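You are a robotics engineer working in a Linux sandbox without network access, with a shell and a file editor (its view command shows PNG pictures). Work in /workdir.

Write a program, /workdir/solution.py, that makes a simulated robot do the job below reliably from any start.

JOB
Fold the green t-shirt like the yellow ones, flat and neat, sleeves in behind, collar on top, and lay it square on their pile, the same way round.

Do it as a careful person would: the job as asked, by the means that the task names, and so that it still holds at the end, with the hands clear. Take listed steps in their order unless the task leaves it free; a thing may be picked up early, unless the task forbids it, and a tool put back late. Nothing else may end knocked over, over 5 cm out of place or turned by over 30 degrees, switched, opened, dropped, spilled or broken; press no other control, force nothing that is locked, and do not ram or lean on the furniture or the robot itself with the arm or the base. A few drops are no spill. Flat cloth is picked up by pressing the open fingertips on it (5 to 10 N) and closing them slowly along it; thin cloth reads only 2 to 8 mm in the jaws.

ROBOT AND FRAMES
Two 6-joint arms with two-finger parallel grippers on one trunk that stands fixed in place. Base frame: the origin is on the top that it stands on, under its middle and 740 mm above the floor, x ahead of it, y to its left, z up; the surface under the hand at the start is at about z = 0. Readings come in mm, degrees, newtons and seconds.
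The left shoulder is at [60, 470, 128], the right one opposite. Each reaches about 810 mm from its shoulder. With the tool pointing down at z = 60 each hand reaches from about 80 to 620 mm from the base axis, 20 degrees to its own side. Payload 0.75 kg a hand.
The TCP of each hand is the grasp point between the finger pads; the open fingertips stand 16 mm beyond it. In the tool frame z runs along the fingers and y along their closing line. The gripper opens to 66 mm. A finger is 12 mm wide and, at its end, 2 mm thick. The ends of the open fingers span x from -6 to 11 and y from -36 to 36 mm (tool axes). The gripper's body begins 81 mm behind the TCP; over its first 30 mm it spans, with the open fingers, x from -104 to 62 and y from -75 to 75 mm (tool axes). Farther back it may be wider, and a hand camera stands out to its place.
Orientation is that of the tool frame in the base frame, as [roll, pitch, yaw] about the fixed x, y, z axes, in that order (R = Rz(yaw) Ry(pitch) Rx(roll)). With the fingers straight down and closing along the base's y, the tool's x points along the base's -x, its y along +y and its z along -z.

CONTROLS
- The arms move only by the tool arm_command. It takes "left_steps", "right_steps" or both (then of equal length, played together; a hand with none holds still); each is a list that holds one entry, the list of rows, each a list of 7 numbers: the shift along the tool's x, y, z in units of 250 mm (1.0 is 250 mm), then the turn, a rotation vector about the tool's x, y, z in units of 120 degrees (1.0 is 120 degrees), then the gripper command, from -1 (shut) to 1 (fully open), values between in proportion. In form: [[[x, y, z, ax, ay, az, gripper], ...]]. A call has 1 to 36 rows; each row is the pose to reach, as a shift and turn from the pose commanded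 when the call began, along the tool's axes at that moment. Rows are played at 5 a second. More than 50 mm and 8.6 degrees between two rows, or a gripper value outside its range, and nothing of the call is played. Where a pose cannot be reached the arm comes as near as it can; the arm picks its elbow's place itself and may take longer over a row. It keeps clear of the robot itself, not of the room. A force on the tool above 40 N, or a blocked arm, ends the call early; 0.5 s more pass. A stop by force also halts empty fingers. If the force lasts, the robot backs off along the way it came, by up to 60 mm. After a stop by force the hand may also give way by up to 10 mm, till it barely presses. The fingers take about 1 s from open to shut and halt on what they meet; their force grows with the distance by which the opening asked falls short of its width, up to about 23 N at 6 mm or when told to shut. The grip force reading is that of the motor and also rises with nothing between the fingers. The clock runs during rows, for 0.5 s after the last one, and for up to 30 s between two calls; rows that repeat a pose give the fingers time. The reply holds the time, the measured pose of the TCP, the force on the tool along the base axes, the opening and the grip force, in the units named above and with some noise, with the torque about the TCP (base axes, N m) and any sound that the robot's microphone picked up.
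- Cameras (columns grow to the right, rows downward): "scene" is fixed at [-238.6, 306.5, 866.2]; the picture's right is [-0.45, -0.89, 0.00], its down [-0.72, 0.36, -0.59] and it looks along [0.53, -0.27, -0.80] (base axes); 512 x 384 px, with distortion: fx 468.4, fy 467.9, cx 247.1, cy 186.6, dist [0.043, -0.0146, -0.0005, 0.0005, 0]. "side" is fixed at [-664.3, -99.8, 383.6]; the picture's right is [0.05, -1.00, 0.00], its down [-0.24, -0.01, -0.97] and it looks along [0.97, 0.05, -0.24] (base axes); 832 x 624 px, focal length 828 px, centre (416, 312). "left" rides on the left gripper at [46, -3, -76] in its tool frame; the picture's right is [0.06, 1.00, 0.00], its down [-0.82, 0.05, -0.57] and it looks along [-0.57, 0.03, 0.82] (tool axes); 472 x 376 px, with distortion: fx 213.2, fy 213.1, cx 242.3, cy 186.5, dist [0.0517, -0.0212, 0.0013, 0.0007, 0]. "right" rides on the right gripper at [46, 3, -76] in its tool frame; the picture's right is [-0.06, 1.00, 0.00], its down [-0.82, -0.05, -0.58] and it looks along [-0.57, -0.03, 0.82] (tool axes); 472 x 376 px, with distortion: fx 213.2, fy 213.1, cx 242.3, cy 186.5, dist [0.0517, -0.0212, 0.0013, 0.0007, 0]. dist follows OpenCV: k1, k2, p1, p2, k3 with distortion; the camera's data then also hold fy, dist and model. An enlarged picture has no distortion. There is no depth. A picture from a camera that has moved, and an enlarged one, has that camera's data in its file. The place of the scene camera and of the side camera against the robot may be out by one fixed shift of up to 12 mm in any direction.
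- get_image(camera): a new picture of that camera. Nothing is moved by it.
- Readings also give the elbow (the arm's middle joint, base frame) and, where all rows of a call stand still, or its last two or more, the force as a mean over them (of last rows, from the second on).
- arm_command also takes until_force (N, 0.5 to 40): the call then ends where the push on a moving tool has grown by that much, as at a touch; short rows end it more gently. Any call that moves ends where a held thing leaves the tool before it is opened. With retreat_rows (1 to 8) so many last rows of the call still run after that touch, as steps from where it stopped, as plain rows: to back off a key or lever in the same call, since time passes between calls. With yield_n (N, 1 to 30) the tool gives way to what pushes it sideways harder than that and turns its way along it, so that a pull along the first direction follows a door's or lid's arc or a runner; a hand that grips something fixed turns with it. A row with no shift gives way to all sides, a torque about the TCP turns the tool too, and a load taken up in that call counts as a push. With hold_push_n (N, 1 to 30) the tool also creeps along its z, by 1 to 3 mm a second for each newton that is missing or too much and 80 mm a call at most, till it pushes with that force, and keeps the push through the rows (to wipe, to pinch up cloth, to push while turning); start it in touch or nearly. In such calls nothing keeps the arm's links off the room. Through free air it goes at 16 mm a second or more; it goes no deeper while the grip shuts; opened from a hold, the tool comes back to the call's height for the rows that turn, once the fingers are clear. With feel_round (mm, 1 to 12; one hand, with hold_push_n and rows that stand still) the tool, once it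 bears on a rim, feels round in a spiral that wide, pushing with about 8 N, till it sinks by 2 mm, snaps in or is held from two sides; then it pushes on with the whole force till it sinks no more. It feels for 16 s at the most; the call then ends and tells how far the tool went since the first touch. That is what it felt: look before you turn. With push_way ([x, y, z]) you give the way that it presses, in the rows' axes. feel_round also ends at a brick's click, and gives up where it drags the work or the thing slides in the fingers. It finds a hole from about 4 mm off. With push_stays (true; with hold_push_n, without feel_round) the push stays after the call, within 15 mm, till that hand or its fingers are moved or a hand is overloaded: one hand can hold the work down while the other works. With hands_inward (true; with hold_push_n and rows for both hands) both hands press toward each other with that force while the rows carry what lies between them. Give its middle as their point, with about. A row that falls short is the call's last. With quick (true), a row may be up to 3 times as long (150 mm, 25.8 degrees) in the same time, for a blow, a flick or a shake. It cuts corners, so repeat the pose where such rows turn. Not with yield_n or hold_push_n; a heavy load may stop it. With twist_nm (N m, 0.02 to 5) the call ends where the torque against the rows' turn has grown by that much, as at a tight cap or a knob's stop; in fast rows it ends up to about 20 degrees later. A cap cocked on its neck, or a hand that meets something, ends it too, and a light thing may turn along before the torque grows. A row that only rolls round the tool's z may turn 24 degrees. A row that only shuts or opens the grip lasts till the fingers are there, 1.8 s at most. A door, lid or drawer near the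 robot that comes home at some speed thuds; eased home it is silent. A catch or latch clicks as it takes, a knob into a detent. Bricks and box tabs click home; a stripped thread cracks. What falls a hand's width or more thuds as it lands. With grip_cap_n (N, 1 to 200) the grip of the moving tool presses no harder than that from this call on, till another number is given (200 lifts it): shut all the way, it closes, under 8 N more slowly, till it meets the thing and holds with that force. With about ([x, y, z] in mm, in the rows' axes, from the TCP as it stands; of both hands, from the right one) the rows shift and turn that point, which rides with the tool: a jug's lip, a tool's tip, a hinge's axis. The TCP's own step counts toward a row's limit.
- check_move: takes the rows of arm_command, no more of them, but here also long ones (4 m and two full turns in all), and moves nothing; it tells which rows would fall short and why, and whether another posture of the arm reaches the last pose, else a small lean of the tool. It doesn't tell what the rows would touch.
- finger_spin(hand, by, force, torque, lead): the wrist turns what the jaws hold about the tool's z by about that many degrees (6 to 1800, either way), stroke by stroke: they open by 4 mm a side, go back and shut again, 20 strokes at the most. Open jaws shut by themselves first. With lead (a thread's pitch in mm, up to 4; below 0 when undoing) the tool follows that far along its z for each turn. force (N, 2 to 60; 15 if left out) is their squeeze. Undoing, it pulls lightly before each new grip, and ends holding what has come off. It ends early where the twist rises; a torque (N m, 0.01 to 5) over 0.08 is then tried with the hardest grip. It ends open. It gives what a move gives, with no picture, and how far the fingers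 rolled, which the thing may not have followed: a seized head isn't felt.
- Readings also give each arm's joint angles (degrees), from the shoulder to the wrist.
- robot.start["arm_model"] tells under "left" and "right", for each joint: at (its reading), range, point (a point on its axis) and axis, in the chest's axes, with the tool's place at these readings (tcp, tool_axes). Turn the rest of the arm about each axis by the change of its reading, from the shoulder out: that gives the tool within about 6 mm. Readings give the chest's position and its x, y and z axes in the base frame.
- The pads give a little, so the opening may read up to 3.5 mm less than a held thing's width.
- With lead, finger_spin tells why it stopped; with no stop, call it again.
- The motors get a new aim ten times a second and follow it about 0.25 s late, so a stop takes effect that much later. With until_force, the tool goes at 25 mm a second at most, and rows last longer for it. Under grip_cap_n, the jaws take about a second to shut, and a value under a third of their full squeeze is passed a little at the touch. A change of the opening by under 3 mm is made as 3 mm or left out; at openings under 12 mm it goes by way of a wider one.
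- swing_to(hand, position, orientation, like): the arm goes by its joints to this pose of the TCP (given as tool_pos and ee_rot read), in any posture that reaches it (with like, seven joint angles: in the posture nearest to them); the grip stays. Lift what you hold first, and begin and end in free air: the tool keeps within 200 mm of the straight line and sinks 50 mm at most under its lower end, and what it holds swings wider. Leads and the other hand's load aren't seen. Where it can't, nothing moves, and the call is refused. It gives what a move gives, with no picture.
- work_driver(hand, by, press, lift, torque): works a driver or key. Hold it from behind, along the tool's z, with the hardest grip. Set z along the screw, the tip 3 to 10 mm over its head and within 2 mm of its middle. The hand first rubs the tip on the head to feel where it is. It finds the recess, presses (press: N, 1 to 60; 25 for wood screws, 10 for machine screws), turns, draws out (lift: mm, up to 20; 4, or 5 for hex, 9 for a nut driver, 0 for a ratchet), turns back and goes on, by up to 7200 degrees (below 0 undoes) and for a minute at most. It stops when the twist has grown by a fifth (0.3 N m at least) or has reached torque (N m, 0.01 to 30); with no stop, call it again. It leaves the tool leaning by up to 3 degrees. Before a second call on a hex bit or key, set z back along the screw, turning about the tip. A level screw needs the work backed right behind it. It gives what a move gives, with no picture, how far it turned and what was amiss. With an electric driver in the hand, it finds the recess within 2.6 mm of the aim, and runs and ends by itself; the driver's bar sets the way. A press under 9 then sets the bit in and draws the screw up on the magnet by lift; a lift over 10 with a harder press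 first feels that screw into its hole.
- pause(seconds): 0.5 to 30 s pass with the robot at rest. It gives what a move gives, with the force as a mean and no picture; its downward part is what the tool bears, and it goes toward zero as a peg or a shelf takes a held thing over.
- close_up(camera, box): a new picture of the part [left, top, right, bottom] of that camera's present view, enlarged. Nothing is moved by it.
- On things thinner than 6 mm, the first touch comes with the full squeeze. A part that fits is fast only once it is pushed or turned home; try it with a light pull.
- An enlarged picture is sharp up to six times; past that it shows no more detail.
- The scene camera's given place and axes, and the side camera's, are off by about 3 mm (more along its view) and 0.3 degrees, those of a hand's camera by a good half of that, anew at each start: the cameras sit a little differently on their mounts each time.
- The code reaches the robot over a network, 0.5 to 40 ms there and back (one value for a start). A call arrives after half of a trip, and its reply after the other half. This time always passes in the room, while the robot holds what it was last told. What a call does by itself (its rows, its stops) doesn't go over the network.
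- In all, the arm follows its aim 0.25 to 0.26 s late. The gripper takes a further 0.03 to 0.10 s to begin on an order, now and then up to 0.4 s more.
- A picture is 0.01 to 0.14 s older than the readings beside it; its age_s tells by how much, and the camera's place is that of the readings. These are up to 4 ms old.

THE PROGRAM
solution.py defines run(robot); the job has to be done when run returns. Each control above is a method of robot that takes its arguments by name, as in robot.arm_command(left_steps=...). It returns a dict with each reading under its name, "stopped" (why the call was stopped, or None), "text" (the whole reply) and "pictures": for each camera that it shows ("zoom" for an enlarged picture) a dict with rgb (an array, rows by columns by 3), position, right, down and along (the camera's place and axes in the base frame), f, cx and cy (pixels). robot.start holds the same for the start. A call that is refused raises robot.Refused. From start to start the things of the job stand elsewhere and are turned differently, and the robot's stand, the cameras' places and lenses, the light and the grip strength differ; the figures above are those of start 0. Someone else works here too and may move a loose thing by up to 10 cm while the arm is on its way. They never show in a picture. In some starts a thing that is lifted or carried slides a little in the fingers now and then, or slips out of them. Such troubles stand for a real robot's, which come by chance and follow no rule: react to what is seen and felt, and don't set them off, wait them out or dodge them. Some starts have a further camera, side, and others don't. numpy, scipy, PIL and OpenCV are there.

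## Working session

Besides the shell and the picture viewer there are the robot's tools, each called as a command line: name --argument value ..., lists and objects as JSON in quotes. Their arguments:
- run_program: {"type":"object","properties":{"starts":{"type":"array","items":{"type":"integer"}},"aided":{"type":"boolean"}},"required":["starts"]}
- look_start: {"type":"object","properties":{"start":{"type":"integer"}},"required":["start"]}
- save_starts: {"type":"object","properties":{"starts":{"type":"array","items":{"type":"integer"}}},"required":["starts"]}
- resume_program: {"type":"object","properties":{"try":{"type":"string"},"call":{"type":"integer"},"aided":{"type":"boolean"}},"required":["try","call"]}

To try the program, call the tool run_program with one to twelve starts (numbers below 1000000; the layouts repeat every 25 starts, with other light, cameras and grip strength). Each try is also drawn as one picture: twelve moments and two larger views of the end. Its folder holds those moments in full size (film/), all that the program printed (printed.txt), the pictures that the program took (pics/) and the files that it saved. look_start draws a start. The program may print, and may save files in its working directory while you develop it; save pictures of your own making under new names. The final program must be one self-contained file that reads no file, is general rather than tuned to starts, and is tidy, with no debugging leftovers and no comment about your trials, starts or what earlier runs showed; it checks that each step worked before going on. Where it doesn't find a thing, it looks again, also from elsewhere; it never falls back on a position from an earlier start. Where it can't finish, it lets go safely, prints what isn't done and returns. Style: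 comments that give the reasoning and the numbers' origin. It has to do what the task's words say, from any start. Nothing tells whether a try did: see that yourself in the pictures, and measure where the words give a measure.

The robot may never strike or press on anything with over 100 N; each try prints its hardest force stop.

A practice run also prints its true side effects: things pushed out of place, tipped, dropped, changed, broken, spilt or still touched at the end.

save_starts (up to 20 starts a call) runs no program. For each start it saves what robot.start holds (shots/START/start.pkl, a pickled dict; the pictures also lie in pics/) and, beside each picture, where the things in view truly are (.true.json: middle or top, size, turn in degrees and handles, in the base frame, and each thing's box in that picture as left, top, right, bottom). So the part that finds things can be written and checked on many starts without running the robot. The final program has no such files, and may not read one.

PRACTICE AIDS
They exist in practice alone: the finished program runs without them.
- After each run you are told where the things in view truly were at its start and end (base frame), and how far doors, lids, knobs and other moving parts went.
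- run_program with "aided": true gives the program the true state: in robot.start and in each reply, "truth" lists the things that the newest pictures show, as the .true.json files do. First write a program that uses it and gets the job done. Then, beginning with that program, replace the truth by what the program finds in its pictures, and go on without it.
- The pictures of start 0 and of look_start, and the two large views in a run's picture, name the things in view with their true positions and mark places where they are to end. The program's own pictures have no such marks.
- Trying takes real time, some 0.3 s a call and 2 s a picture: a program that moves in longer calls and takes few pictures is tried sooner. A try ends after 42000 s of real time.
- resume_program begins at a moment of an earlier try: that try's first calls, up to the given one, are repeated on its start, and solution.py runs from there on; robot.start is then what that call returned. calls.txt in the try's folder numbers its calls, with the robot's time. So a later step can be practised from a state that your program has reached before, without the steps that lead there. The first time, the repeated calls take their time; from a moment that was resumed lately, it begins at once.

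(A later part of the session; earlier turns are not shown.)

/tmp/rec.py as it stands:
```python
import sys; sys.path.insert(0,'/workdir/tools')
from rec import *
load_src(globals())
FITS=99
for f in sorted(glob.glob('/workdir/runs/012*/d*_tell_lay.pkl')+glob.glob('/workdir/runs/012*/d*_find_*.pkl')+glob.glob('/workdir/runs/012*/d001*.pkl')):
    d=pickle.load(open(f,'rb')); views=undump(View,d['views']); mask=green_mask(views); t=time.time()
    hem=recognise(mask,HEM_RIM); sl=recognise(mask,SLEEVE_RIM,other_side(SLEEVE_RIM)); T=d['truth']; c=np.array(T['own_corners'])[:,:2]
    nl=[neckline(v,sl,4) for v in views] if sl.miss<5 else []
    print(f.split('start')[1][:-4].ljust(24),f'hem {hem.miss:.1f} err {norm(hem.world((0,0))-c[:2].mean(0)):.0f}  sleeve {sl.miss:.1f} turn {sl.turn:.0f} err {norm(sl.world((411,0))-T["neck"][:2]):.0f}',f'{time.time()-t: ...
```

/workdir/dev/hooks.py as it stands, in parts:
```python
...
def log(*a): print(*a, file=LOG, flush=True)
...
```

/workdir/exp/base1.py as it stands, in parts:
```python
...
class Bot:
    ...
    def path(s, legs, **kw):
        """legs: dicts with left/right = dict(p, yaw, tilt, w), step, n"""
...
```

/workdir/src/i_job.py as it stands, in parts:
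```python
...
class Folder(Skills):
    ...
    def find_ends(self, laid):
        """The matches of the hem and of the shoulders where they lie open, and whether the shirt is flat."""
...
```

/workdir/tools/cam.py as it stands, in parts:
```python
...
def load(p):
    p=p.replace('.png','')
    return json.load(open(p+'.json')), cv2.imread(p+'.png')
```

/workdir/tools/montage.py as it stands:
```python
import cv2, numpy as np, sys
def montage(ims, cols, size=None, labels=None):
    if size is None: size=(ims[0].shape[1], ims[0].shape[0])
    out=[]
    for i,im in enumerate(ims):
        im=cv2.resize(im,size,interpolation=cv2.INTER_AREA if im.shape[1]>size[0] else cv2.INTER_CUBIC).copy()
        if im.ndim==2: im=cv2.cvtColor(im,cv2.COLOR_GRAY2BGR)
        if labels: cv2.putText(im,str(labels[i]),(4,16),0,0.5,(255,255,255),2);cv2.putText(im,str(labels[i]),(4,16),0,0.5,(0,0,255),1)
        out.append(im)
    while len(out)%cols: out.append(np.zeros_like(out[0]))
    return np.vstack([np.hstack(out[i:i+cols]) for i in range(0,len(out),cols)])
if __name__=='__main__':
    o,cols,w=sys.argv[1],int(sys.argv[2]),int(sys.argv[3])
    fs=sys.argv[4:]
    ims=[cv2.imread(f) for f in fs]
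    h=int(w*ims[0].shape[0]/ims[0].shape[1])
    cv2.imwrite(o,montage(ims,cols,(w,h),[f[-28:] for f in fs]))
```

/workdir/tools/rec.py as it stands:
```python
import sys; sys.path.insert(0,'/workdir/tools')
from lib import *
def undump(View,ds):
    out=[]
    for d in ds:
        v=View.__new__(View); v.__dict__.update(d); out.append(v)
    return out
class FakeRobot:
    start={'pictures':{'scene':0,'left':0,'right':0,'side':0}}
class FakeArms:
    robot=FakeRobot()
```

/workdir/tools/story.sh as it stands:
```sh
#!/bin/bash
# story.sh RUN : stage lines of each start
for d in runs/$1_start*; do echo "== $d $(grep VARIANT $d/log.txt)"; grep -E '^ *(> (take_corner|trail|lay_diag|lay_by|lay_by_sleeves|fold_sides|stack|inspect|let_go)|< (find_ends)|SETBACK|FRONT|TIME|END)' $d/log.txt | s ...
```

View /workdir/view/stages.jpg

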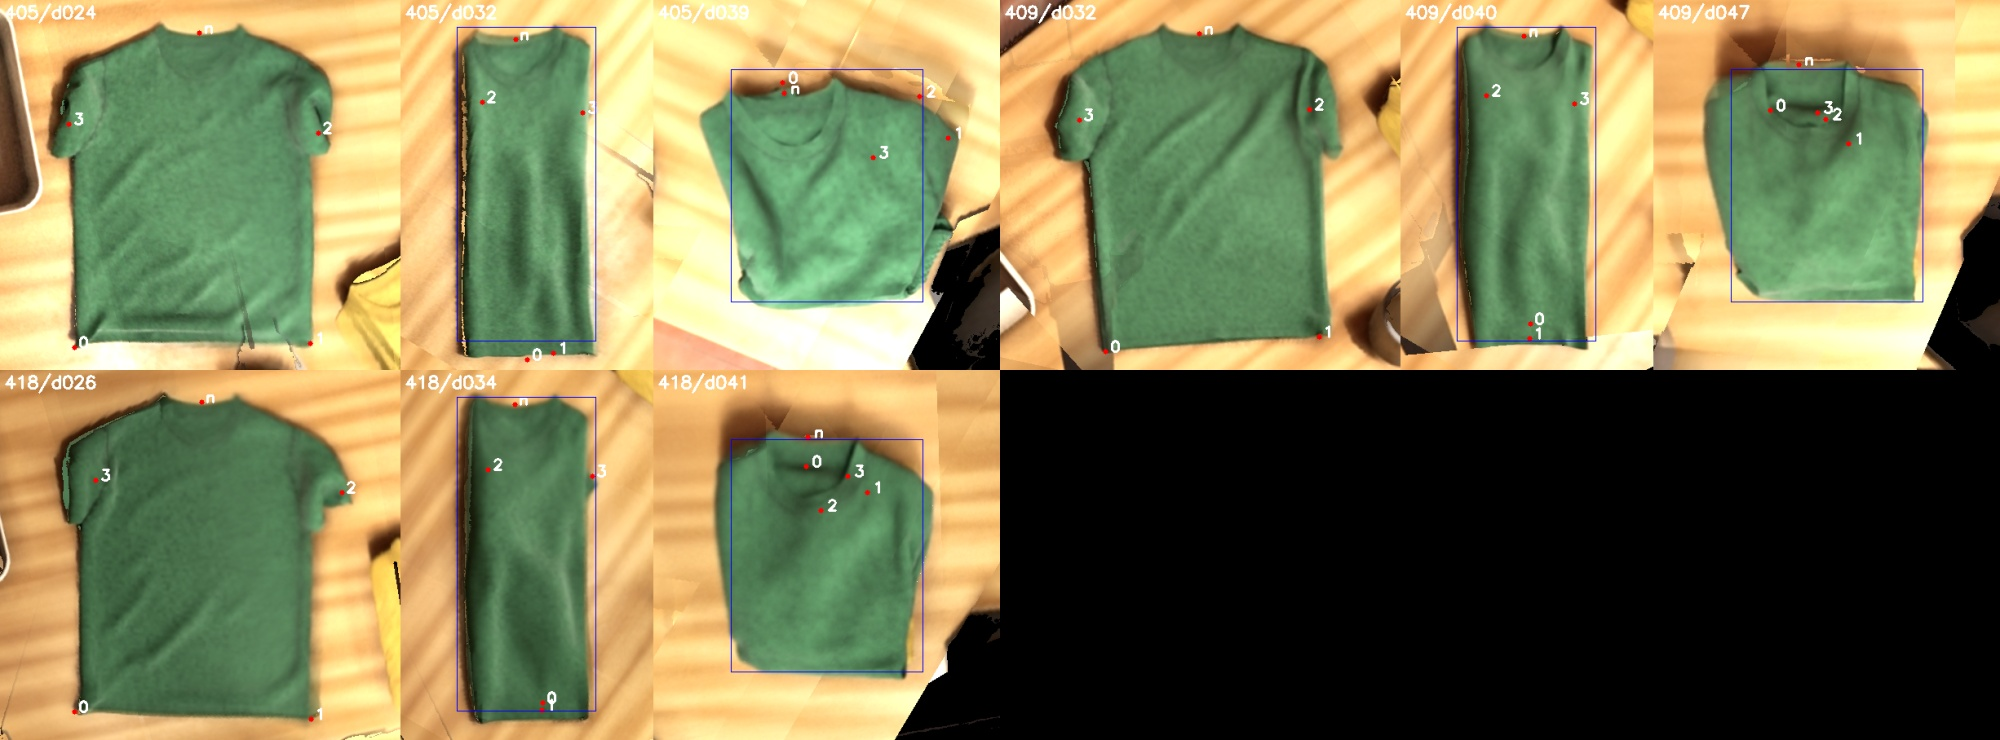

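View /workdir/view/sheet.jpg

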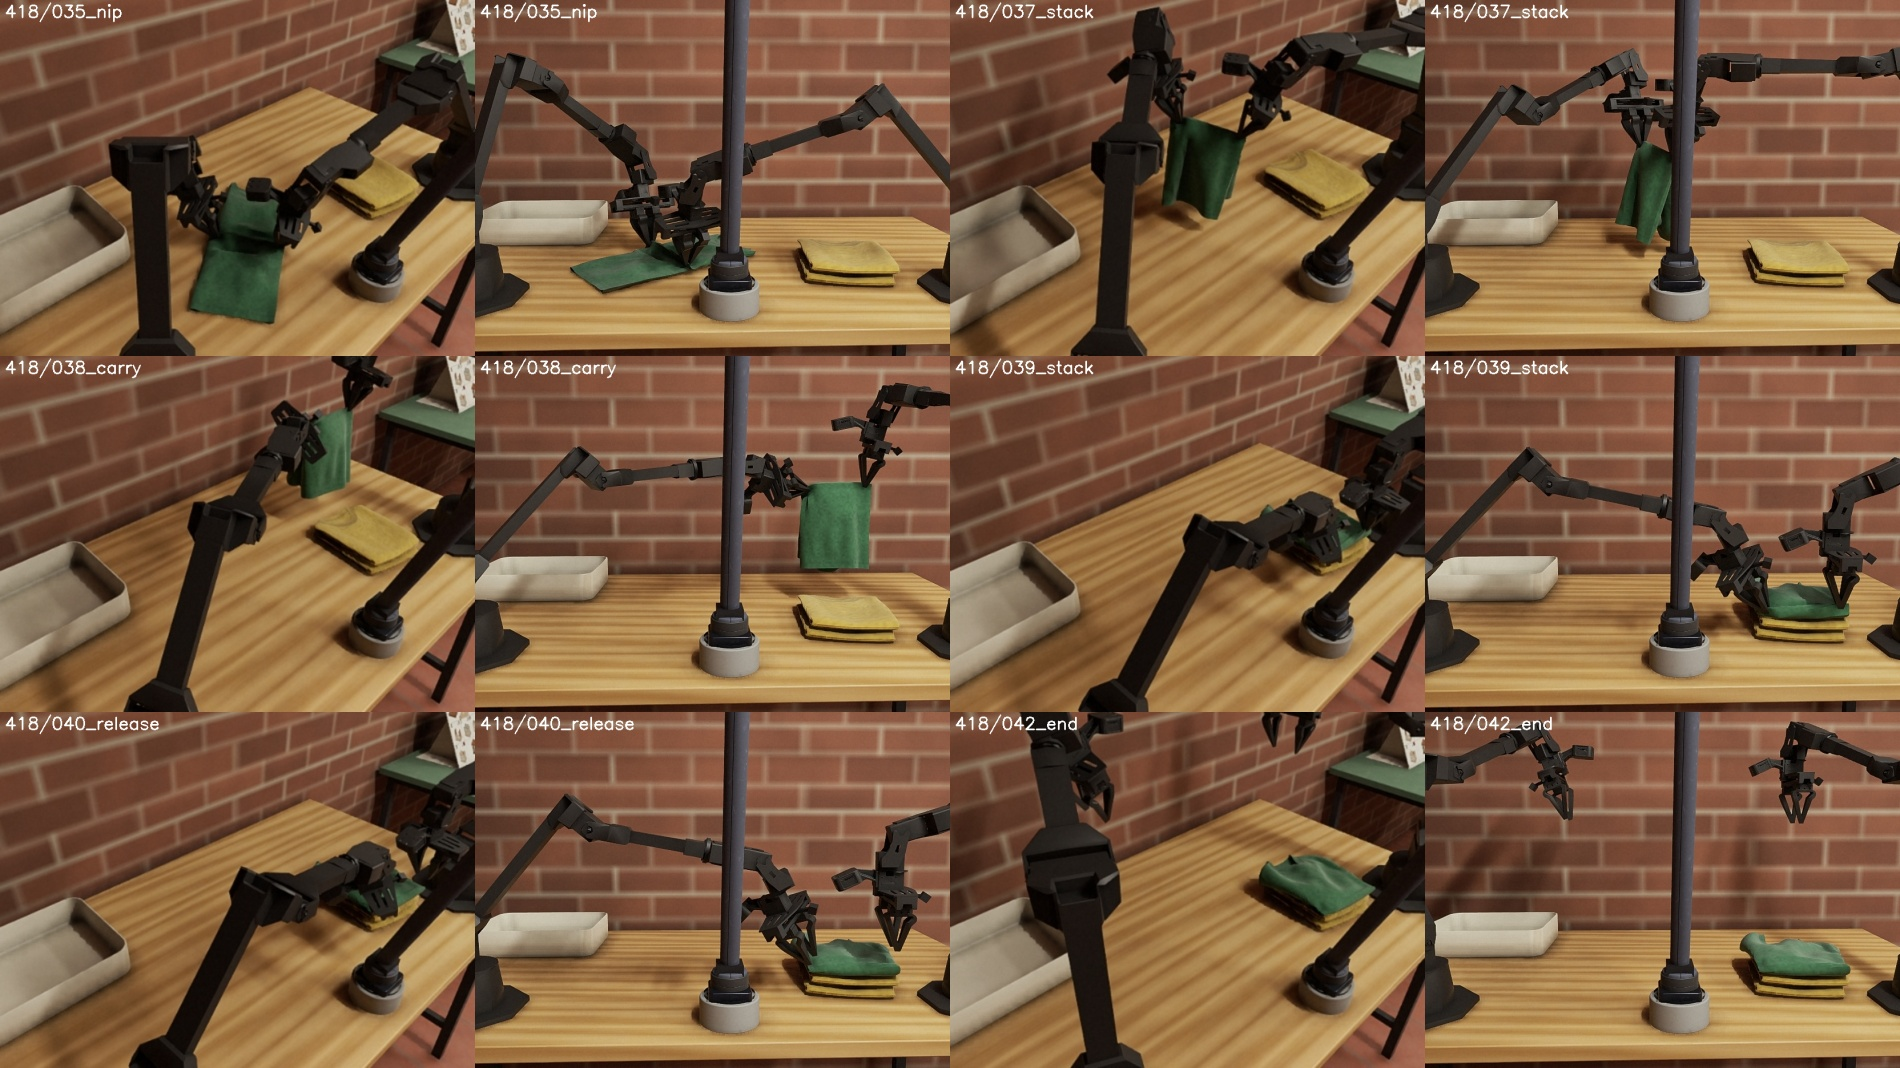

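```bash
cd /workdir; cat tools/nips.py; for s in 405 407 408 409 416 418 420 412; do echo == $s; grep -A14 '> stack' runs/014_start$s/log.txt | grep -c . ; awk '/> (lay_by|fold_sides|stack|take_corner|take_far|lay_by_sleeves)/{st=$2} /> nip/{n=1} n&&/rows/{last=$0} n&&/SNAP/{print st, last; n=0}' runs/014_start$s/log.txt | sed -E 's/#[0-9]+ t=([0-9.]+) rows [0-9]+ real [0-9]+/t=\1/; s/ +/ /g'; done
```

```text
"""nips.py RUN: for each nip, tip height at hover and at touch (calibrated), time, width afterwards"""
import sys,glob,re,numpy as np
num=lambda s:np.array([float(x) for x in re.findall(r'-?\d+\.?\d*',s)])
for d in sorted(glob.glob(f'/workdir/runs/{sys.argv[1]}_start*')):
    L=open(d+'/log.txt').read().split('\n'); out=[]
    for i,l in enumerate(L):
        if '> nip' in l:
            calls=[];tips=None
            for m in L[i+1:i+9]:
                if m.strip().startswith('#'): calls.append(m)
                elif 'TIPS' in m: tips=num(m.split('TIPS')[1]).reshape(2,3); break
            if len(calls)<3 or tips is None: continue
            t=[float(re.search(r't=([\d.]+)',c).group(1)) for c in calls]
            g=lambda c:re.findall(r'([lr]) \[([^\]]*)\] w ([\d.]+) g ([\d.]+) Fz (-?\d+)',c)
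            for a,b,c in zip(g(calls[0]),g(calls[1]),g(calls[-1])):
                off=num(c[1])[2]-tips[int(a[0]=='r')][2]
                out.append(f"{a[0]}{'*' if t[-1]-t[1]>4 else ''}{num(a[1])[2]-off:.0f}>{num(b[1])[2]-off:.0f}F{b[4]}:{c[2]}")
    print(d[-3:],' '.join(out))
== 405
15
take_corner t=61.5 l [ 67. 137. 43.] w 1.9 g 16.7 Fz -4 
take_far_corners t=81.1 r [180. 85. 35.] w 3.2 g 16.1 Fz -3 
take_far_corners t=106.1 l [388. -27. 44.] w 3.0 g 17.9 Fz -2 
lay_by t=131.7 l [289. 147. 36.] w 2.5 g 16.6 Fz -4 r [ 301. -136. 34.] w 2.3 g 16.4 Fz -6 
fold_sides t=165.9 l [107. 6. 28.] w 3.4 g 15.7 Fz -4 r [470. -81. 38.] w 4.2 g 16.8 Fz -2 
stack t=205.3 l [268. 182. 36.] w 4.8 g 15.2 Fz -4 r [152. 95. 32.] w 4.8 g 16.4 Fz -4 
== 407
0
take_corner t=62.4 l [ -4. 171. 39.] w 1.7 g 18.1 Fz -4 
take_far_corners t=81.8 r [217. 105. 36.] w 3.5 g 15.4 Fz -1 
take_far_corners t=110.4 l [353. -31. 42.] w 3.2 g 17.5 Fz -2 
lay_by t=141.8 l [349. -17. 30.] w 2.3 g 17.7 Fz -3 r [ 543. -208. 38.] w 4.3 g 18.1 Fz -3 
lay_by t=177.3 l [280. 265. 39.] w 3.5 g 17.9 Fz -5 r [150. 31. 28.] w 2.0 g 16.5 Fz -4 
lay_by t=211.0 l [450. 73. 34.] w 2.9 g 19.0 Fz -3 r [ 263. -119. 36.] w 2.6 g 17.8 Fz -5 
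lay_by t=244.4 l [247. 319. 43.] w 2.6 g 16.8 Fz -6 r [94. 78. 30.] w 2.3 g 17.8 Fz -3 
lay_by t=279.3 l [450. 67. 35.] w 3.5 g 16.3 Fz -3 r [ 249. -120. 34.] w 1.7 g 17.7 Fz -5 
fold_sides t=313.0 l [128. 139. 35.] w 2.6 g 17.3 Fz -5 r [437. -84. 33.] w 2.0 g 18.2 Fz -2 
== 408
15
take_corner t=62.0 l [ 30. 129. 40.] w 2.6 g 25.8 Fz -5 
take_far_corners t=80.7 r [329. -49. 27.] w 2.6 g 25.9 Fz -4 
lay_by t=113.0 l [520. 170. 36.] w 2.0 g 19.7 Fz -2 r [355. -58. 26.] w 2.3 g 25.7 Fz -4 
fold_sides t=148.2 l [153. 67. 32.] w 4.0 g 19.9 Fz -5 r [ 460. -102. 30.] w 2.6 g 19.9 Fz -3 
stack t=188.2 l [287. 185. 38.] w 3.3 g 26.2 Fz -4 r [172. 104. 27.] w 3.0 g 25.8 Fz -2 
== 409
15
take_corner t=61.0 l [ 54. 203. 42.] w 2.4 g 19.1 Fz -4 
take_far_corners t=81.0 r [226. -36. 29.] w 2.7 g 20.0 Fz -5 
lay_by_sleeves t=116.8 l [545. 270. 33.] w 3.7 g 21.6 Fz -3 r [260. -63. 34.] w 3.7 g 20.3 Fz -4 
lay_by t=146.6 l [291. 191. 38.] w 3.1 g 20.5 Fz -4 r [250. -92. 32.] w 3.4 g 20.3 Fz -4 
lay_by t=180.3 l [490. 104. 34.] w 2.0 g 20.2 Fz -3 r [ 307. -111. 33.] w 2.0 g 20.2 Fz -4 
fold_sides t=216.2 l [104. 128. 38.] w 2.4 g 20.0 Fz -5 r [ 402. -101. 28.] w 3.4 g 20.5 Fz -5 
stack t=255.6 l [277. 174. 33.] w 3.1 g 20.6 Fz -4 r [161. 79. 22.] w 3.7 g 20.7 Fz -4 
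== 416
15
take_corner t=60.1 l [ 97. -26. 21.] w 3.1 g 20.5 Fz -4 
take_far_corners t=79.0 r [294. -38. 26.] w 2.1 g 20.3 Fz -5 
lay_by t=113.6 l [528. 117. 31.] w 3.1 g 20.3 Fz -2 r [298. -47. 27.] w 0.0 g 0.1 Fz 1 stopped in row 6 (right hand): the held thing left the tool; the commanded pose is now the measured one
lay_by t=130.0 r [302. -36. 23.] w 2.1 g 19.6 Fz -4 
fold_sides t=164.3 l [197. -32. 26.] w 2.5 g 20.8 Fz -4 r [ 519. -174. 32.] w 2.3 g 21.3 Fz -4 
stack t=202.7 l [282. 171. 36.] w 3.8 g 19.7 Fz -6 r [154. 83. 27.] w 4.8 g 17.7 Fz -3 
== 418
15
take_corner t=61.1 l [107. 158. 42.] w 1.9 g 16.4 Fz -4 
take_far_corners t=81.0 r [254. 93. 32.] w 4.3 g 16.5 Fz -2 
take_far_corners t=108.2 l [314. 31. 26.] w 3.1 g 16.0 Fz -4 
lay_by t=136.5 l [310. 150. 35.] w 3.7 g 16.7 Fz -4 r [ 284. -139. 35.] w 0.3 g 22.6 Fz -4 
lay_by t=151.4 r [ 269. -117. 29.] w 2.2 g 16.4 Fz -4 
fold_sides t=186.2 l [133. 24. 30.] w 1.9 g 16.5 Fz -5 r [503. -75. 39.] w 3.7 g 17.4 Fz -2 
stack t=224.9 l [298. 164. 34.] w 5.3 g 15.2 Fz -4 r [190. 82. 26.] w 4.0 g 15.8 Fz -4 
== 420
0
take_corner t=62.3 l [95. 88. 35.] w 3.9 g 7.0 Fz -4 
take_far_corners t=84.8 r [345. -17. 29.] w 0.1 g 0.1 Fz -0 stopped in row 6 (right hand): the held thing left the tool; the commanded pose is now the measured one
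take_far_corners t=104.5 r [344. -14. 25.] w 3.1 g 3.4 Fz -3 
lay_by_sleeves t=142.8 l [575. 229. 38.] w 3.9 g 20.7 Fz -2 r [ 311. -136. 33.] w 3.7 g 7.6 Fz -4 
lay_by t=175.9 l [278. 127. 34.] w 3.2 g 21.0 Fz -4 r [ 305. -174. 34.] w 2.3 g 20.9 Fz -4 
lay_by t=215.2 l [499. 193. 39.] w 2.4 g 3.9 Fz -1 r [423. -88. 28.] w 0.0 g 0.1 Fz -0 stopped in row 6 (right hand): the held thing left the tool; the commanded pose is now the measured one
lay_by t=238.4 r [430. -81. 29.] w 4.4 g 6.2 Fz -3 
fold_sides t=277.2 l [119. 89. 34.] w 3.0 g 21.4 Fz -5 r [ 415. -139. 27.] w 2.6 g 2.7 Fz -4 
== 412
15
take_corner t=60.3 l [ 94. 123. 38.] w 1.8 g 19.6 Fz -5 
take_far_corners t=80.1 r [190. 85. 30.] w 2.8 g 20.8 Fz -3 
take_far_corners t=106.6 l [376. -53. 48.] w 4.2 g 19.7 Fz -2 
lay_by t=137.6 l [414. 24. 38.] w 1.8 g 20.0 Fz -3 r [ 587. -183. 36.] w 3.8 g 18.9 Fz -2 
lay_by t=173.2 l [238. 252. 42.] w 3.1 g 18.8 Fz -6 r [189. -17. 24.] w 3.1 g 18.1 Fz -5 
fold_sides t=208.9 l [123. 1. 28.] w 3.1 g 19.4 Fz -4 r [489. -64. 50.] w 2.1 g 18.8 Fz -2 
stack t=247.9 l [262. 182. 38.] w 3.8 g 19.7 Fz -5 r [157. 114. 27.] w 3.8 g 18.2 Fz -4 
```

```bash
cd /workdir; sed -n '/> fold_sides/,$p' runs/014_start418/log.txt | cut -c1-230; bash tools/story.sh 014
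```

```text
> fold_sides (Lie([145. 115.],-14.4,m1.6),Lie([148. 106.],-13.3,m2.7)) t=175 real=4306
  > pinch ({right:fn,left:fn}) t=175 real=4306
    #144 t=179.4 rows 17 real 13 l [138.  21. 139.] w 66.0 g 0.0 Fz -0 r [502. -80. 146.] w 66.0 g 0.0 Fz 4 
    > nip ({left:P([132.  22.   0.],y-15,l[ 0. -0.]),right:P([505. -75.   0.],y-13,l[10. -2.])},5.0) t=179 real=4323
      #147 t=181.8 rows 4 real 13 l [136.  18.  29.] w 29.4 g 0.2 Fz 2 r [509. -76.  32.] w 31.6 g 0.0 Fz 3 
      #148 t=183.5 rows 3 real 52 l [134.  19.  17.] w 29.4 g 0.2 Fz 10 r [508. -72.  20.] w 30.7 g 0.0 Fz 14 
      #149 t=186.2 rows 6 real 103 l [133.  24.  30.] w 1.9 g 16.5 Fz -5 r [503. -75.  39.] w 3.7 g 17.4 Fz -2 
      SNAP 28 nip corners [[179, 262, 2], [105, -22, 8], [392, -149, 7], [481, 170, 1]] neck [547, -1, 2] open 0.9 top 34.0
      POSES {left:P([129.  23.  39.],y-15,l[0. 0.]),right:P([501. -73.  36.],y-13,l[10. -2.])} TIPS [133.  29.  17.] [503. -76.  26.]
  > carry ({left:[  1. 184. 375.],right:[ 235. -124.  375.]}) t=186 real=4496
    > guide ({left:[112.  41. 156.],right:[479. -80. 155.]},{left:[ 75.  85. 291.],right:[417. -96. 290.]},{left:[ 32. 141. 358.],right:[ 323. -114.  358.]},{left:[  1. 184. 375.],right:[ 235. -124.  375.]}) t=186 real=4496
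      #152 t=190.7 rows 12 real 133 l [ -4. 170. 378.] w 1.9 g 16.6 Fz 5 r [ 238. -117.  377.] w 3.7 g 17.2 Fz 8 
      SNAP 30 carry corners [[-34, 137, 120], [-6, 179, 303], [184, -91, 222], [182, -72, 23]] neck [244, -138, 271] open 0.19 top 374.0
      POSES {left:P([  1. 184. 375.],y-54,l[0. 0.]),right:P([ 235. -124.  375.],y-52,l[13.  8.])} TIPS [ -3. 177. 364.] [ 236. -117.  363.]
  > guide ({left:[278. 378. 150.],right:[512.  70. 150.]}) t=191 real=4633
    #155 t=194.5 rows 15 real 115 l [282. 376. 168.] w 1.9 g 16.4 Fz 3 r [501.  62. 153.] w 3.7 g 16.6 Fz -2 
    SNAP 31 fold_sides corners [[148, 269, 10], [256, 365, 97], [424, 82, 19], [274, -9, 9]] neck [511, 44, 56] open 0.56 top 162.0
    POSES {left:P([278. 378. 150.],y-54,l[0. 0.]),right:P([512.  70. 150.],y-52,l[29. 35.])} TIPS [277. 376. 153.] [508.  67. 144.]
  > guide ({left:[184. 312. 145.],right:[409.  -2. 145.]},{left:[122. 269.  50.],right:[343. -48.  50.]},{left:[ 71. 233.  14.],right:[288. -86.  14.]}) t=194 real=4752
    #158 t=197.9 rows 13 real 127 l [ 74. 234.  27.] w 2.2 g 16.8 Fz 2 r [293. -89.  20.] w 3.7 g 17.0 Fz 2 
    SNAP 32 fold_sides corners [[123, 258, 4], [116, 267, 2], [360, 38, 17], [239, -32, 4]] neck [380, -54, 2] open 0.48 top 29.0
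    POSES {left:P([ 71. 233.  14.],y-57,l[0. 0.]),right:P([288. -86.  14.],y-55,l[ 8. 13.])} TIPS [ 73. 238.  12.] [294. -86.   7.]
  > release (left,right) t=198 real=4884
    #161 t=199.9 rows 5 real 47 l [ 70. 230.  59.] w 30.1 g 0.1 Fz -5 r [ 281. -103.   52.] w 29.8 g 0.0 Fz -5 
    SNAP 33 release corners [[122, 258, 4], [117, 267, 2], [359, 38, 16], [238, -33, 4]] neck [379, -55, 2] open 0.48 top 29.0
    POSES {left:P([ 67. 231.  54.],y-57,l[0. 0.]),right:P([280. -95.  54.],y-55,l[ 8. 13.])} TIPS [ 69. 235.  45.] [ 282. -100.   39.]
< fold_sides Lie([128. 282.],-55.0,m0.0)
> find_strip (Lie([128. 282.],-55.0,m0.0)) t=200 real=4936
  #164 t=205.1 rows 23 real 15 l [383. 296. 342.] w 66.0 g 0.1 Fz -7 r [ 384. -300.  344.] w 64.5 g 0.2 Fz -8 
  #168 t=206.7 rows 5 real 4 l [389. 241. 355.] w 66.0 g 0.1 Fz 6 r [ 390. -245.  353.] w 64.5 g 0.1 Fz 8 
< find_strip Lie([134. 279.],-55.9,m0.0)
> stack (Lie([134. 279.],-55.9,m0.0)) t=207 real=4961
  > look_at_pile () t=207 real=4961
    #171 t=209.4 rows 8 real 7 r [ 170. -313.  314.] w 64.5 g 0.0 Fz 4 
    #173 t=210.9 rows 5 real 4 r [ 221. -235.  311.] w 64.5 g 0.1 Fz -6 
    #175 t=212.9 rows 7 real 4 r [ 384. -302.  342.] w 64.5 g 0.1 Fz -8 
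  < look_at_pile (View,View,View)
  > pinch ({left:fn,right:fn},40,10.0) t=213 real=4981
    #177 t=218.4 rows 19 real 13 l [334. 180. 144.] w 66.0 g 0.1 Fz 2 r [158.  63. 137.] w 64.5 g 0.1 Fz -2 
    > nip ({left:P([295. 158.   0.],y34,l[-17. -11.]),right:P([193.  89.   0.],y34,l[17. 11.])},5.0) t=218 real=4997
      #180 t=220.6 rows 4 real 12 l [305. 160.  30.] w 40.0 g 0.0 Fz 3 r [190.  89.  29.] w 40.0 g 0.1 Fz 2 
      #181 t=221.7 rows 3 real 32 l [304. 159.  16.] w 40.0 g 0.1 Fz 16 r [190.  91.  20.] w 40.0 g 0.0 Fz 10 
      #182 t=224.9 rows 6 real 117 l [298. 164.  34.] w 5.3 g 15.2 Fz -4 r [190.  82.  26.] w 4.0 g 15.8 Fz -4 
      SNAP 35 nip corners [[131, 250, 2], [124, 253, 2], [350, 58, 16], [231, -20, 4]] neck [373, -31, 2] open 0.44 top 41.0
      POSES {left:P([293. 159.  37.],y34,l[-17. -11.]),right:P([191.  89.  40.],y34,l[17. 11.])} TIPS [291. 162.  24.] [194.  82.  12.]
  > guide ({left:[354.  68. 250.],right:[253.  -2. 250.]}) t=225 real=5163
    #185 t=227.3 rows 8 real 74 l [362.  65. 258.] w 5.3 g 15.5 Fz -7 r [250.   0. 242.] w 4.0 g 16.0 Fz -4 
    SNAP 37 stack corners [[303, 65, 62], [305, 70, 61], [360, 52, 111], [275, 34, 75]] neck [371, 27, 33] open 0.12 top 260.0
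    POSES {left:P([354.  68. 250.],y34,l[-12.  -9.]),right:P([253.  -2. 250.],y34,l[24. 18.])} TIPS [356.  68. 247.] [253.   2. 228.]
  > carry ({left:[ 374. -213.  289.],right:[ 357. -341.  289.]}) t=227 real=5240
    > guide ({left:[360.  43. 264.],right:[260. -39. 264.]},{left:[366. -25. 279.],right:[ 285. -126.  279.]},{left:[ 371. -124.  287.],right:[ 323. -244.  287.]},{left:[ 374. -213.  289.],right:[ 357. -341.  289.]}) t=227 real=52
      #188 t=231.4 rows 14 real 147 l [ 364. -205.  279.] w 4.7 g 15.8 Fz -3 r [ 364. -346.  297.] w 4.0 g 15.9 Fz 1 
      SNAP 38 carry corners [[351, -258, 91], [341, -294, 100], [381, -262, 141], [350, -300, 107]] neck [397, -256, 70] open 0.12 top 294.0
      POSES {left:P([ 374. -213.  289.],y75,l[ 31. -68.]),right:P([ 357. -341.  289.],y82,l[ 9. 12.])} TIPS [ 374. -214.  275.] [ 361. -339.  286.]
  > guide ({left:[ 142. -181.   71.],right:[ 124. -309.   71.]},{left:[ 112. -177.   63.],right:[  95. -305.   63.]}) t=231 real=5391
    #191 t=235.6 rows 17 real 152 l [ 120. -174.   63.] w 4.7 g 16.1 Fz 6 r [ 105. -305.   79.] w 4.0 g 16.5 Fz 3 
    SNAP 39 stack corners [[296, -248, 45], [263, -304, 46], [250, -257, 64], [282, -288, 49]] neck [324, -253, 44] open 0.28 top 80.0
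    POSES {left:P([ 112. -177.   63.],y55,l[  2. -30.]),right:P([  95. -305.   63.],y82,l[0. 0.])} TIPS [ 123. -177.   51.] [  98. -305.   65.]
  > release (left,right) t=236 real=5548
    #194 t=237.6 rows 5 real 76 l [ 102. -159.   85.] w 29.8 g 0.2 Fz -0 r [  99. -309.  112.] w 29.8 g 0.1 Fz -5 
    SNAP 40 release corners [[295, -247, 45], [263, -304, 46], [250, -257, 64], [281, -287, 49]] neck [323, -252, 43] open 0.29 top 80.0
    POSES {left:P([ 103. -162.  103.],y55,l[  2. -30.]),right:P([  91. -306.  103.],y82,l[0. 0.])} TIPS [ 105. -162.   73.] [  92. -310.   98.]
> inspect () t=238 real=5627
  #197 t=242.6 rows 22 real 17 l [383. 296. 344.] w 63.9 g 0.1 Fz -6 r [ 384. -303.  343.] w 64.5 g 0.0 Fz -7 
  #201 t=244.2 rows 5 real 5 l [388. 240. 354.] w 63.9 g 0.2 Fz 7 r [ 391. -246.  352.] w 64.5 g 0.1 Fz 4 
  > look_at_pile () t=244 real=5654
    #204 t=246.4 rows 8 real 6 r [ 171. -315.  314.] w 64.5 g 0.1 Fz 4 
    #206 t=248.0 rows 5 real 5 r [ 222. -235.  314.] w 64.5 g 0.0 Fz -5 
    #208 t=249.9 rows 7 real 5 r [ 385. -302.  345.] w 64.5 g 0.1 Fz -8 
  < look_at_pile (View,View,View)
SNAP 42 end corners [[295, -247, 45], [263, -304, 46], [250, -257, 64], [281, -287, 49]] neck [323, -252, 43] open 0.29 top 80.0
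PILE {'top': np.float64(39.0), 'heading': -7.696044921875, 'middle': array([ 200., -254.]), 'length': np.float64(218.89859397212265), 'width': np.float64(179.8923185264536)} {'name': 'folded yellow t-shirt', 'centre': [205.0, -258
END 249.9 5675.656856775284 {'name': 'green t-shirt', 'centre': [201.0, -250.0, 56.0], 'corners': [[268.0, -367.0, 45.0], [311.0, -167.0, 58.0], [116.0, -162.0, 48.0], [83.0, -322.0, 66.0]], 'top_z': 80.0, 'own_corners': [[295.0, 
== runs/014_start405 VARIANT 90.0 0.0 17.0 taut 15.0 sleeves False again False hem first True
ends (-,-)|take_corner t=45|trail t=62|trail t=88|lay_diagonal t=106|ends ((3 m2.5),-)|lay_by14 t=122|ends ((-11 m2.0),(-10 m1.8),True)|FRONT UP True|fold_sides t=155|stack t=187|inspect t=218|END 231.2 5407.308300495148|
== runs/014_start406 VARIANT 90.0 110.0 17.0 taut 25.0 sleeves True again False hem first False
ends (-,-)|take_corner t=47|trail t=62|trail t=89|lay_diagonal t=107|ends (-,-)|take_corner t=123|trail t=141|lay_diagonal t=160|ends (-,(-144 m3.8))|FRONT UP False|lay_by_sleeves t=184|lay_diagonal t=196|ends (-,-)|take_corner t=215|trail t=230|lay_diagonal t=250|ends ((2 m2.0),-)|lay_by14 t=266|TIME UP|END 289.8 6303.609551906586|
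== runs/014_start407 VARIANT 0.0 0.0 30.0 taut 35.0 sleeves False again True hem first True
ends (-,-)|take_corner t=46|trail t=62|trail t=92|lay_diagonal t=110|ends (-,(-130 m3.9))|FRONT UP False|lay_by369 t=132|ends ((-30 m6.2),(-39 m3.5))|FRONT UP True|lay_by14 t=167|ends ((-50 m6.4),(-40 m4.5))|FRONT UP True|lay_by369 t=202|ends ((-33 m1.2),(-45 m3.0))|FRONT UP True|lay_by14 t=234|ends ((-46 m2.0),(-47 m4.5))|FRONT UP True|lay_by369 t=269|ends ((-33 m2.6),(-29 m2.1),True)|FRONT UP True|fold_sides t=302|TIME UP|END 321.9 6371.0373368263245|
== runs/014_start408 VARIANT 90.0 110.0 30.0 taut 25.0 sleeves False again False hem first False
ends (-,-)|take_corner t=46|trail t=62|lay_diagonal t=81|ends (-,(145 m2.7))|FRONT UP False|lay_by369 t=102|ends ((-25 m6.0),(-25 m3.7),True)|FRONT UP True|fold_sides t=137|stack t=169|inspect t=200|END 213.0 4247.208058357239|
== runs/014_start409 VARIANT 90.0 0.0 17.0 taut 15.0 sleeves True again True hem first True
ends (-,-)|take_corner t=46|trail t=61|lay_diagonal t=81|ends (-,(138 m2.0))|FRONT UP False|lay_by_sleeves t=104|lay_diagonal t=117|ends ((-9 m1.4),-)|lay_by14 t=136|ends ((-38 m1.6),(-40 m2.0),True)|FRONT UP True|lay_by369 t=170|ends ((-34 m1.1),(-38 m0.9),True)|FRONT UP True|fold_sides t=204|stack t=237|inspect t=268|END 281.1 5263.635902166367|
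== runs/014_start411 VARIANT 0.0 110.0 17.0 taut 25.0 sleeves False again True hem first False
ends (-,-)|take_corner t=47|trail t=63|lay_diagonal t=82|ends (-,(137 m3.4))|FRONT UP False|lay_by369 t=104|ends ((-28 m4.9),(-26 m4.2))|FRONT UP True|lay_by369 t=137|ends ((-31 m3.1),(-24 m3.4))|FRONT UP True|lay_by14 t=173|ends ((-19 m3.7),(-19 m2.2),True)|FRONT UP True|lay_by369 t=210|ends ((-21 m2.7),(-22 m1.9),True)|FRONT UP True|fold_sides t=246|stack t=277|inspect t=307|END 318.6 5954.574984550476|
== runs/014_start412 VARIANT 90.0 0.0 30.0 taut 35.0 sleeves False again False hem first True
ends (-,-)|take_corner t=44|trail t=60|trail t=87|lay_diagonal t=107|ends (-,(-139 m2.0))|FRONT UP False|lay_by369 t=128|ends ((-12 m5.3),(-25 m4.0))|FRONT UP True|lay_by14 t=163|ends ((-11 m6.1),(-9 m2.4),True)|FRONT UP True|fold_sides t=198|stack t=230|inspect t=261|END 273.2 5928.005753517151|
== runs/014_start415 VARIANT 90.0 110.0 30.0 taut 25.0 sleeves True again False hem first False
ends (-,-)|take_corner t=46|trail t=64|SETBACK stopped in row 1 (right hand): the held thing left t|let_go t=85|ends (-,-)|take_corner t=100|trail t=118|lay_diagonal t=136|ends (-,-)|take_corner t=152|trail t=169|lay_diagonal t=193|ends (-,-)|take_corner t=209|trail t=228|lay_diagonal t=247|ends (-,-)|take_corner t=262|trail t=284|TIME UP|END 292.4 6347.111821651459|
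== runs/014_start416 VARIANT 0.0 0.0 17.0 taut 15.0 sleeves False again False hem first True
ends (-,-)|take_corner t=44|trail t=60|lay_diagonal t=79|ends (-,(126 m3.2))|FRONT UP False|lay_by369 t=100|ends ((-16 m8.5),(-13 m3.2),True)|FRONT UP True|fold_sides t=153|stack t=185|inspect t=216|END 226.8 5364.553480148315|
== runs/014_start418 VARIANT 90.0 110.0 17.0 taut 25.0 sleeves False again False hem first False
ends (-,-)|take_corner t=46|trail t=61|trail t=87|lay_diagonal t=108|ends ((-5 m1.3),-)|lay_by14 t=127|ends ((-14 m1.6),(-13 m2.7),True)|FRONT UP True|fold_sides t=175|stack t=207|inspect t=238|END 249.9 5675.656856775284|
== runs/014_start420 VARIANT 90.0 0.0 30.0 taut 35.0 sleeves True again True hem first True
ends (-,-)|take_corner t=42|trail t=62|lay_diagonal t=104|ends (-,(139 m3.1))|FRONT UP False|lay_by_sleeves t=126|lay_diagonal t=143|ends ((5 m1.0),-)|lay_by14 t=161|ends ((-18 m5.7),(-16 m2.7),True)|FRONT UP True|lay_by369 t=199|ends ((-31 m3.3),(-35 m1.3),True)|FRONT UP True|fold_sides t=263|TIME UP|END 288.7 6345.864294290543|
== runs/014_start421 VARIANT 0.0 110.0 30.0 taut 25.0 sleeves False again False hem first False
ends (-,-)|take_corner t=45|trail t=60|trail t=91|lay_diagonal t=110|ends (-,-)|take_corner t=125|trail t=140|lay_diagonal t=164|ends (-,(-134 m2.9))|FRONT UP False|lay_by369 t=189|ends ((61 m5.4),(153 m3.9))|FRONT UP False|take_corner t=223|trail t=237|lay_diagonal t=256|TIME UP|END 267.1 6345.652947664261|
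```

```bash
cd /workdir; which gcc cc g++ clang tcc; python3 - <<'E'
import glob,pickle,sys
sys.path.insert(0,'tools')
F=[]
for d in sorted(glob.glob('runs/014_start*')):
    fs=sorted(glob.glob(d+'/d*find_ends.pkl'))[1:]
    for f in fs:
        o=pickle.load(open(f,'rb'))
        if o['out'] and not o['out'][0] and not o['out'][1]: F.append(f)
print(' '.join(F)); open('/tmp/F','w').write(' '.join(F))
E
python3 tools/top.py view/top.jpg 4 $(cat /tmp/F) runs/014_start405/d018_find_ends.pkl
```

```text
runs/014_start406/d018_find_ends.pkl runs/014_start406/d035_find_ends.pkl runs/014_start415/d013_find_ends.pkl runs/014_start415/d023_find_ends.pkl runs/014_start415/d033_find_ends.pkl runs/014_start415/d043_find_ends.pkl runs/014_start421/d018_find_ends.pklwhich: no gcc in (/usr/local/sbin:/usr/local/bin:/usr/sbin:/usr/bin:/sbin:/bin)
which: no cc in (/usr/local/sbin:/usr/local/bin:/usr/sbin:/usr/bin:/sbin:/bin)
which: no g++ in (/usr/local/sbin:/usr/local/bin:/usr/sbin:/usr/bin:/sbin:/bin)
which: no clang in (/usr/local/sbin:/usr/local/bin:/usr/sbin:/usr/bin:/sbin:/bin)
which: no tcc in (/usr/local/sbin:/usr/local/bin:/usr/sbin:/usr/bin:/sbin:/bin)
```

View /workdir/view/top.jpg

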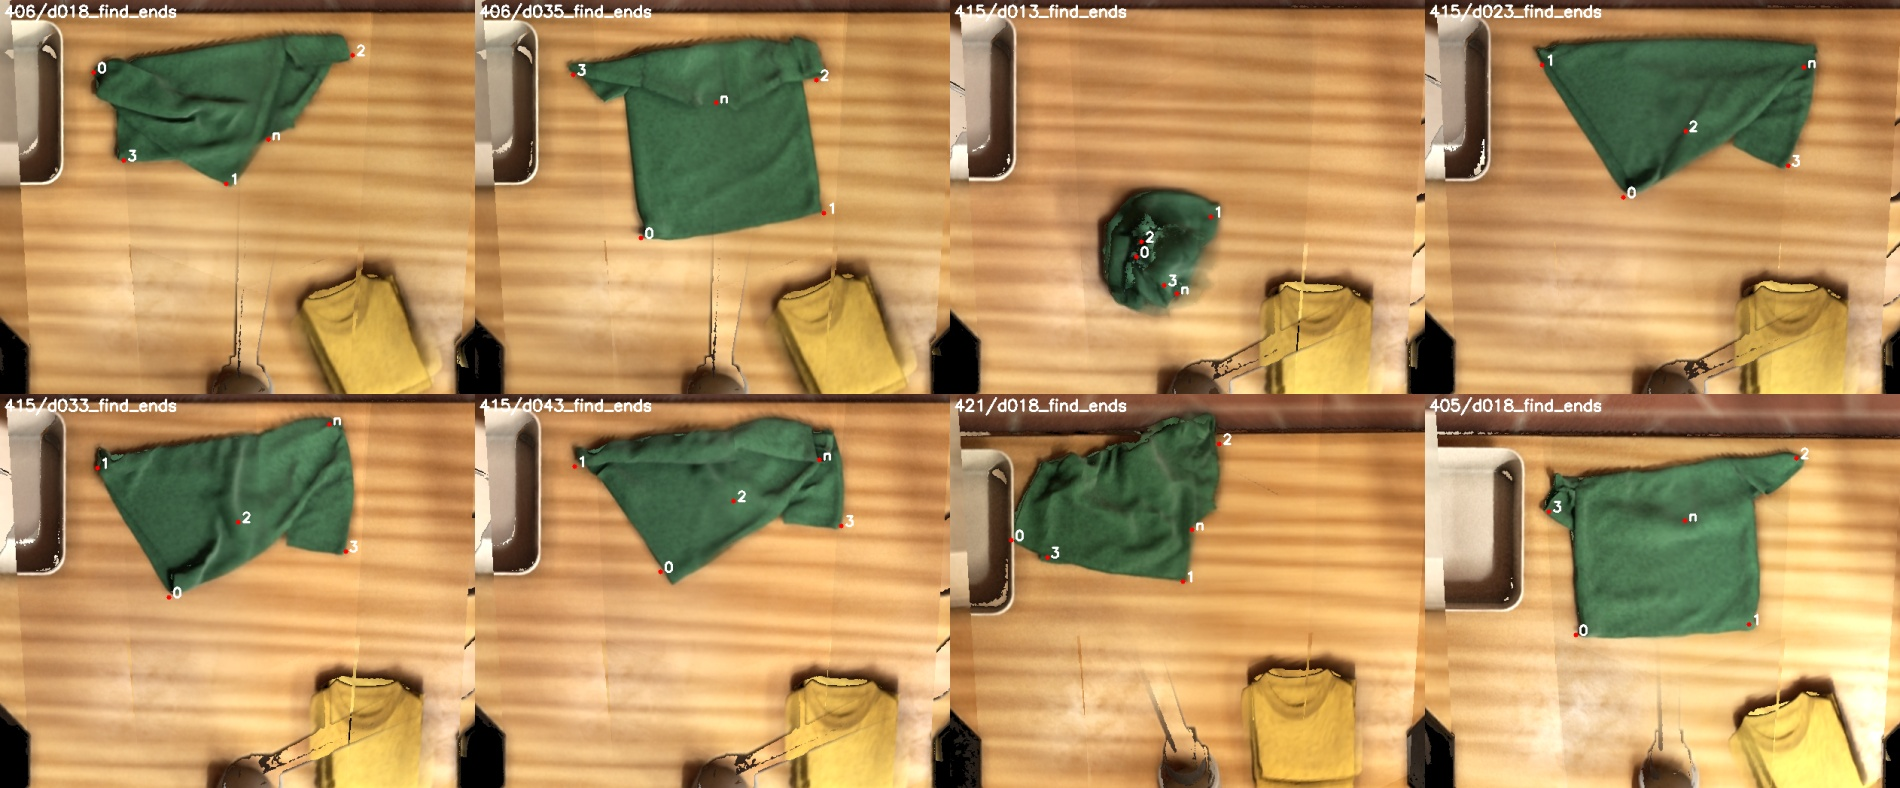

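```bash
cd /workdir; python3 - <<'E'
import glob,pickle,sys,re
F=[]
for s in (415,406,421,405,418,407,412,409):
    L=open(f'runs/014_start{s}/log.txt').read()
    fs=sorted(glob.glob(f'runs/014_start{s}/d*_pinch.pkl'))
    ss=[int(re.search(r's(\d+)_',f.split('/')[-1]).group(1)) for f in sorted(glob.glob(f'runs/014_start{s}/s*_trail.jpg'))]
    got=[f for f in fs if int(f.split('/d')[-1][:3])-2 in ss]
    F+=got[1:3] if s==415 else got[:2]
print(len(F)); open('/tmp/F','w').write(' '.join(F))
E
sed -i 's/views=undump(View,d\[.views.\]); xs,ys=np.arange(box/views=[v for v in undump(View,d["views"]) if not os.environ.get("NOSCENE") or v.camera!="scene"]; xs,ys=np.arange(box/' tools/top.py; BOX="(20,560,-260,380)" python3 tools/top.py view/top.jpg 5 $(cat /tmp/F)
```

```text
15
```

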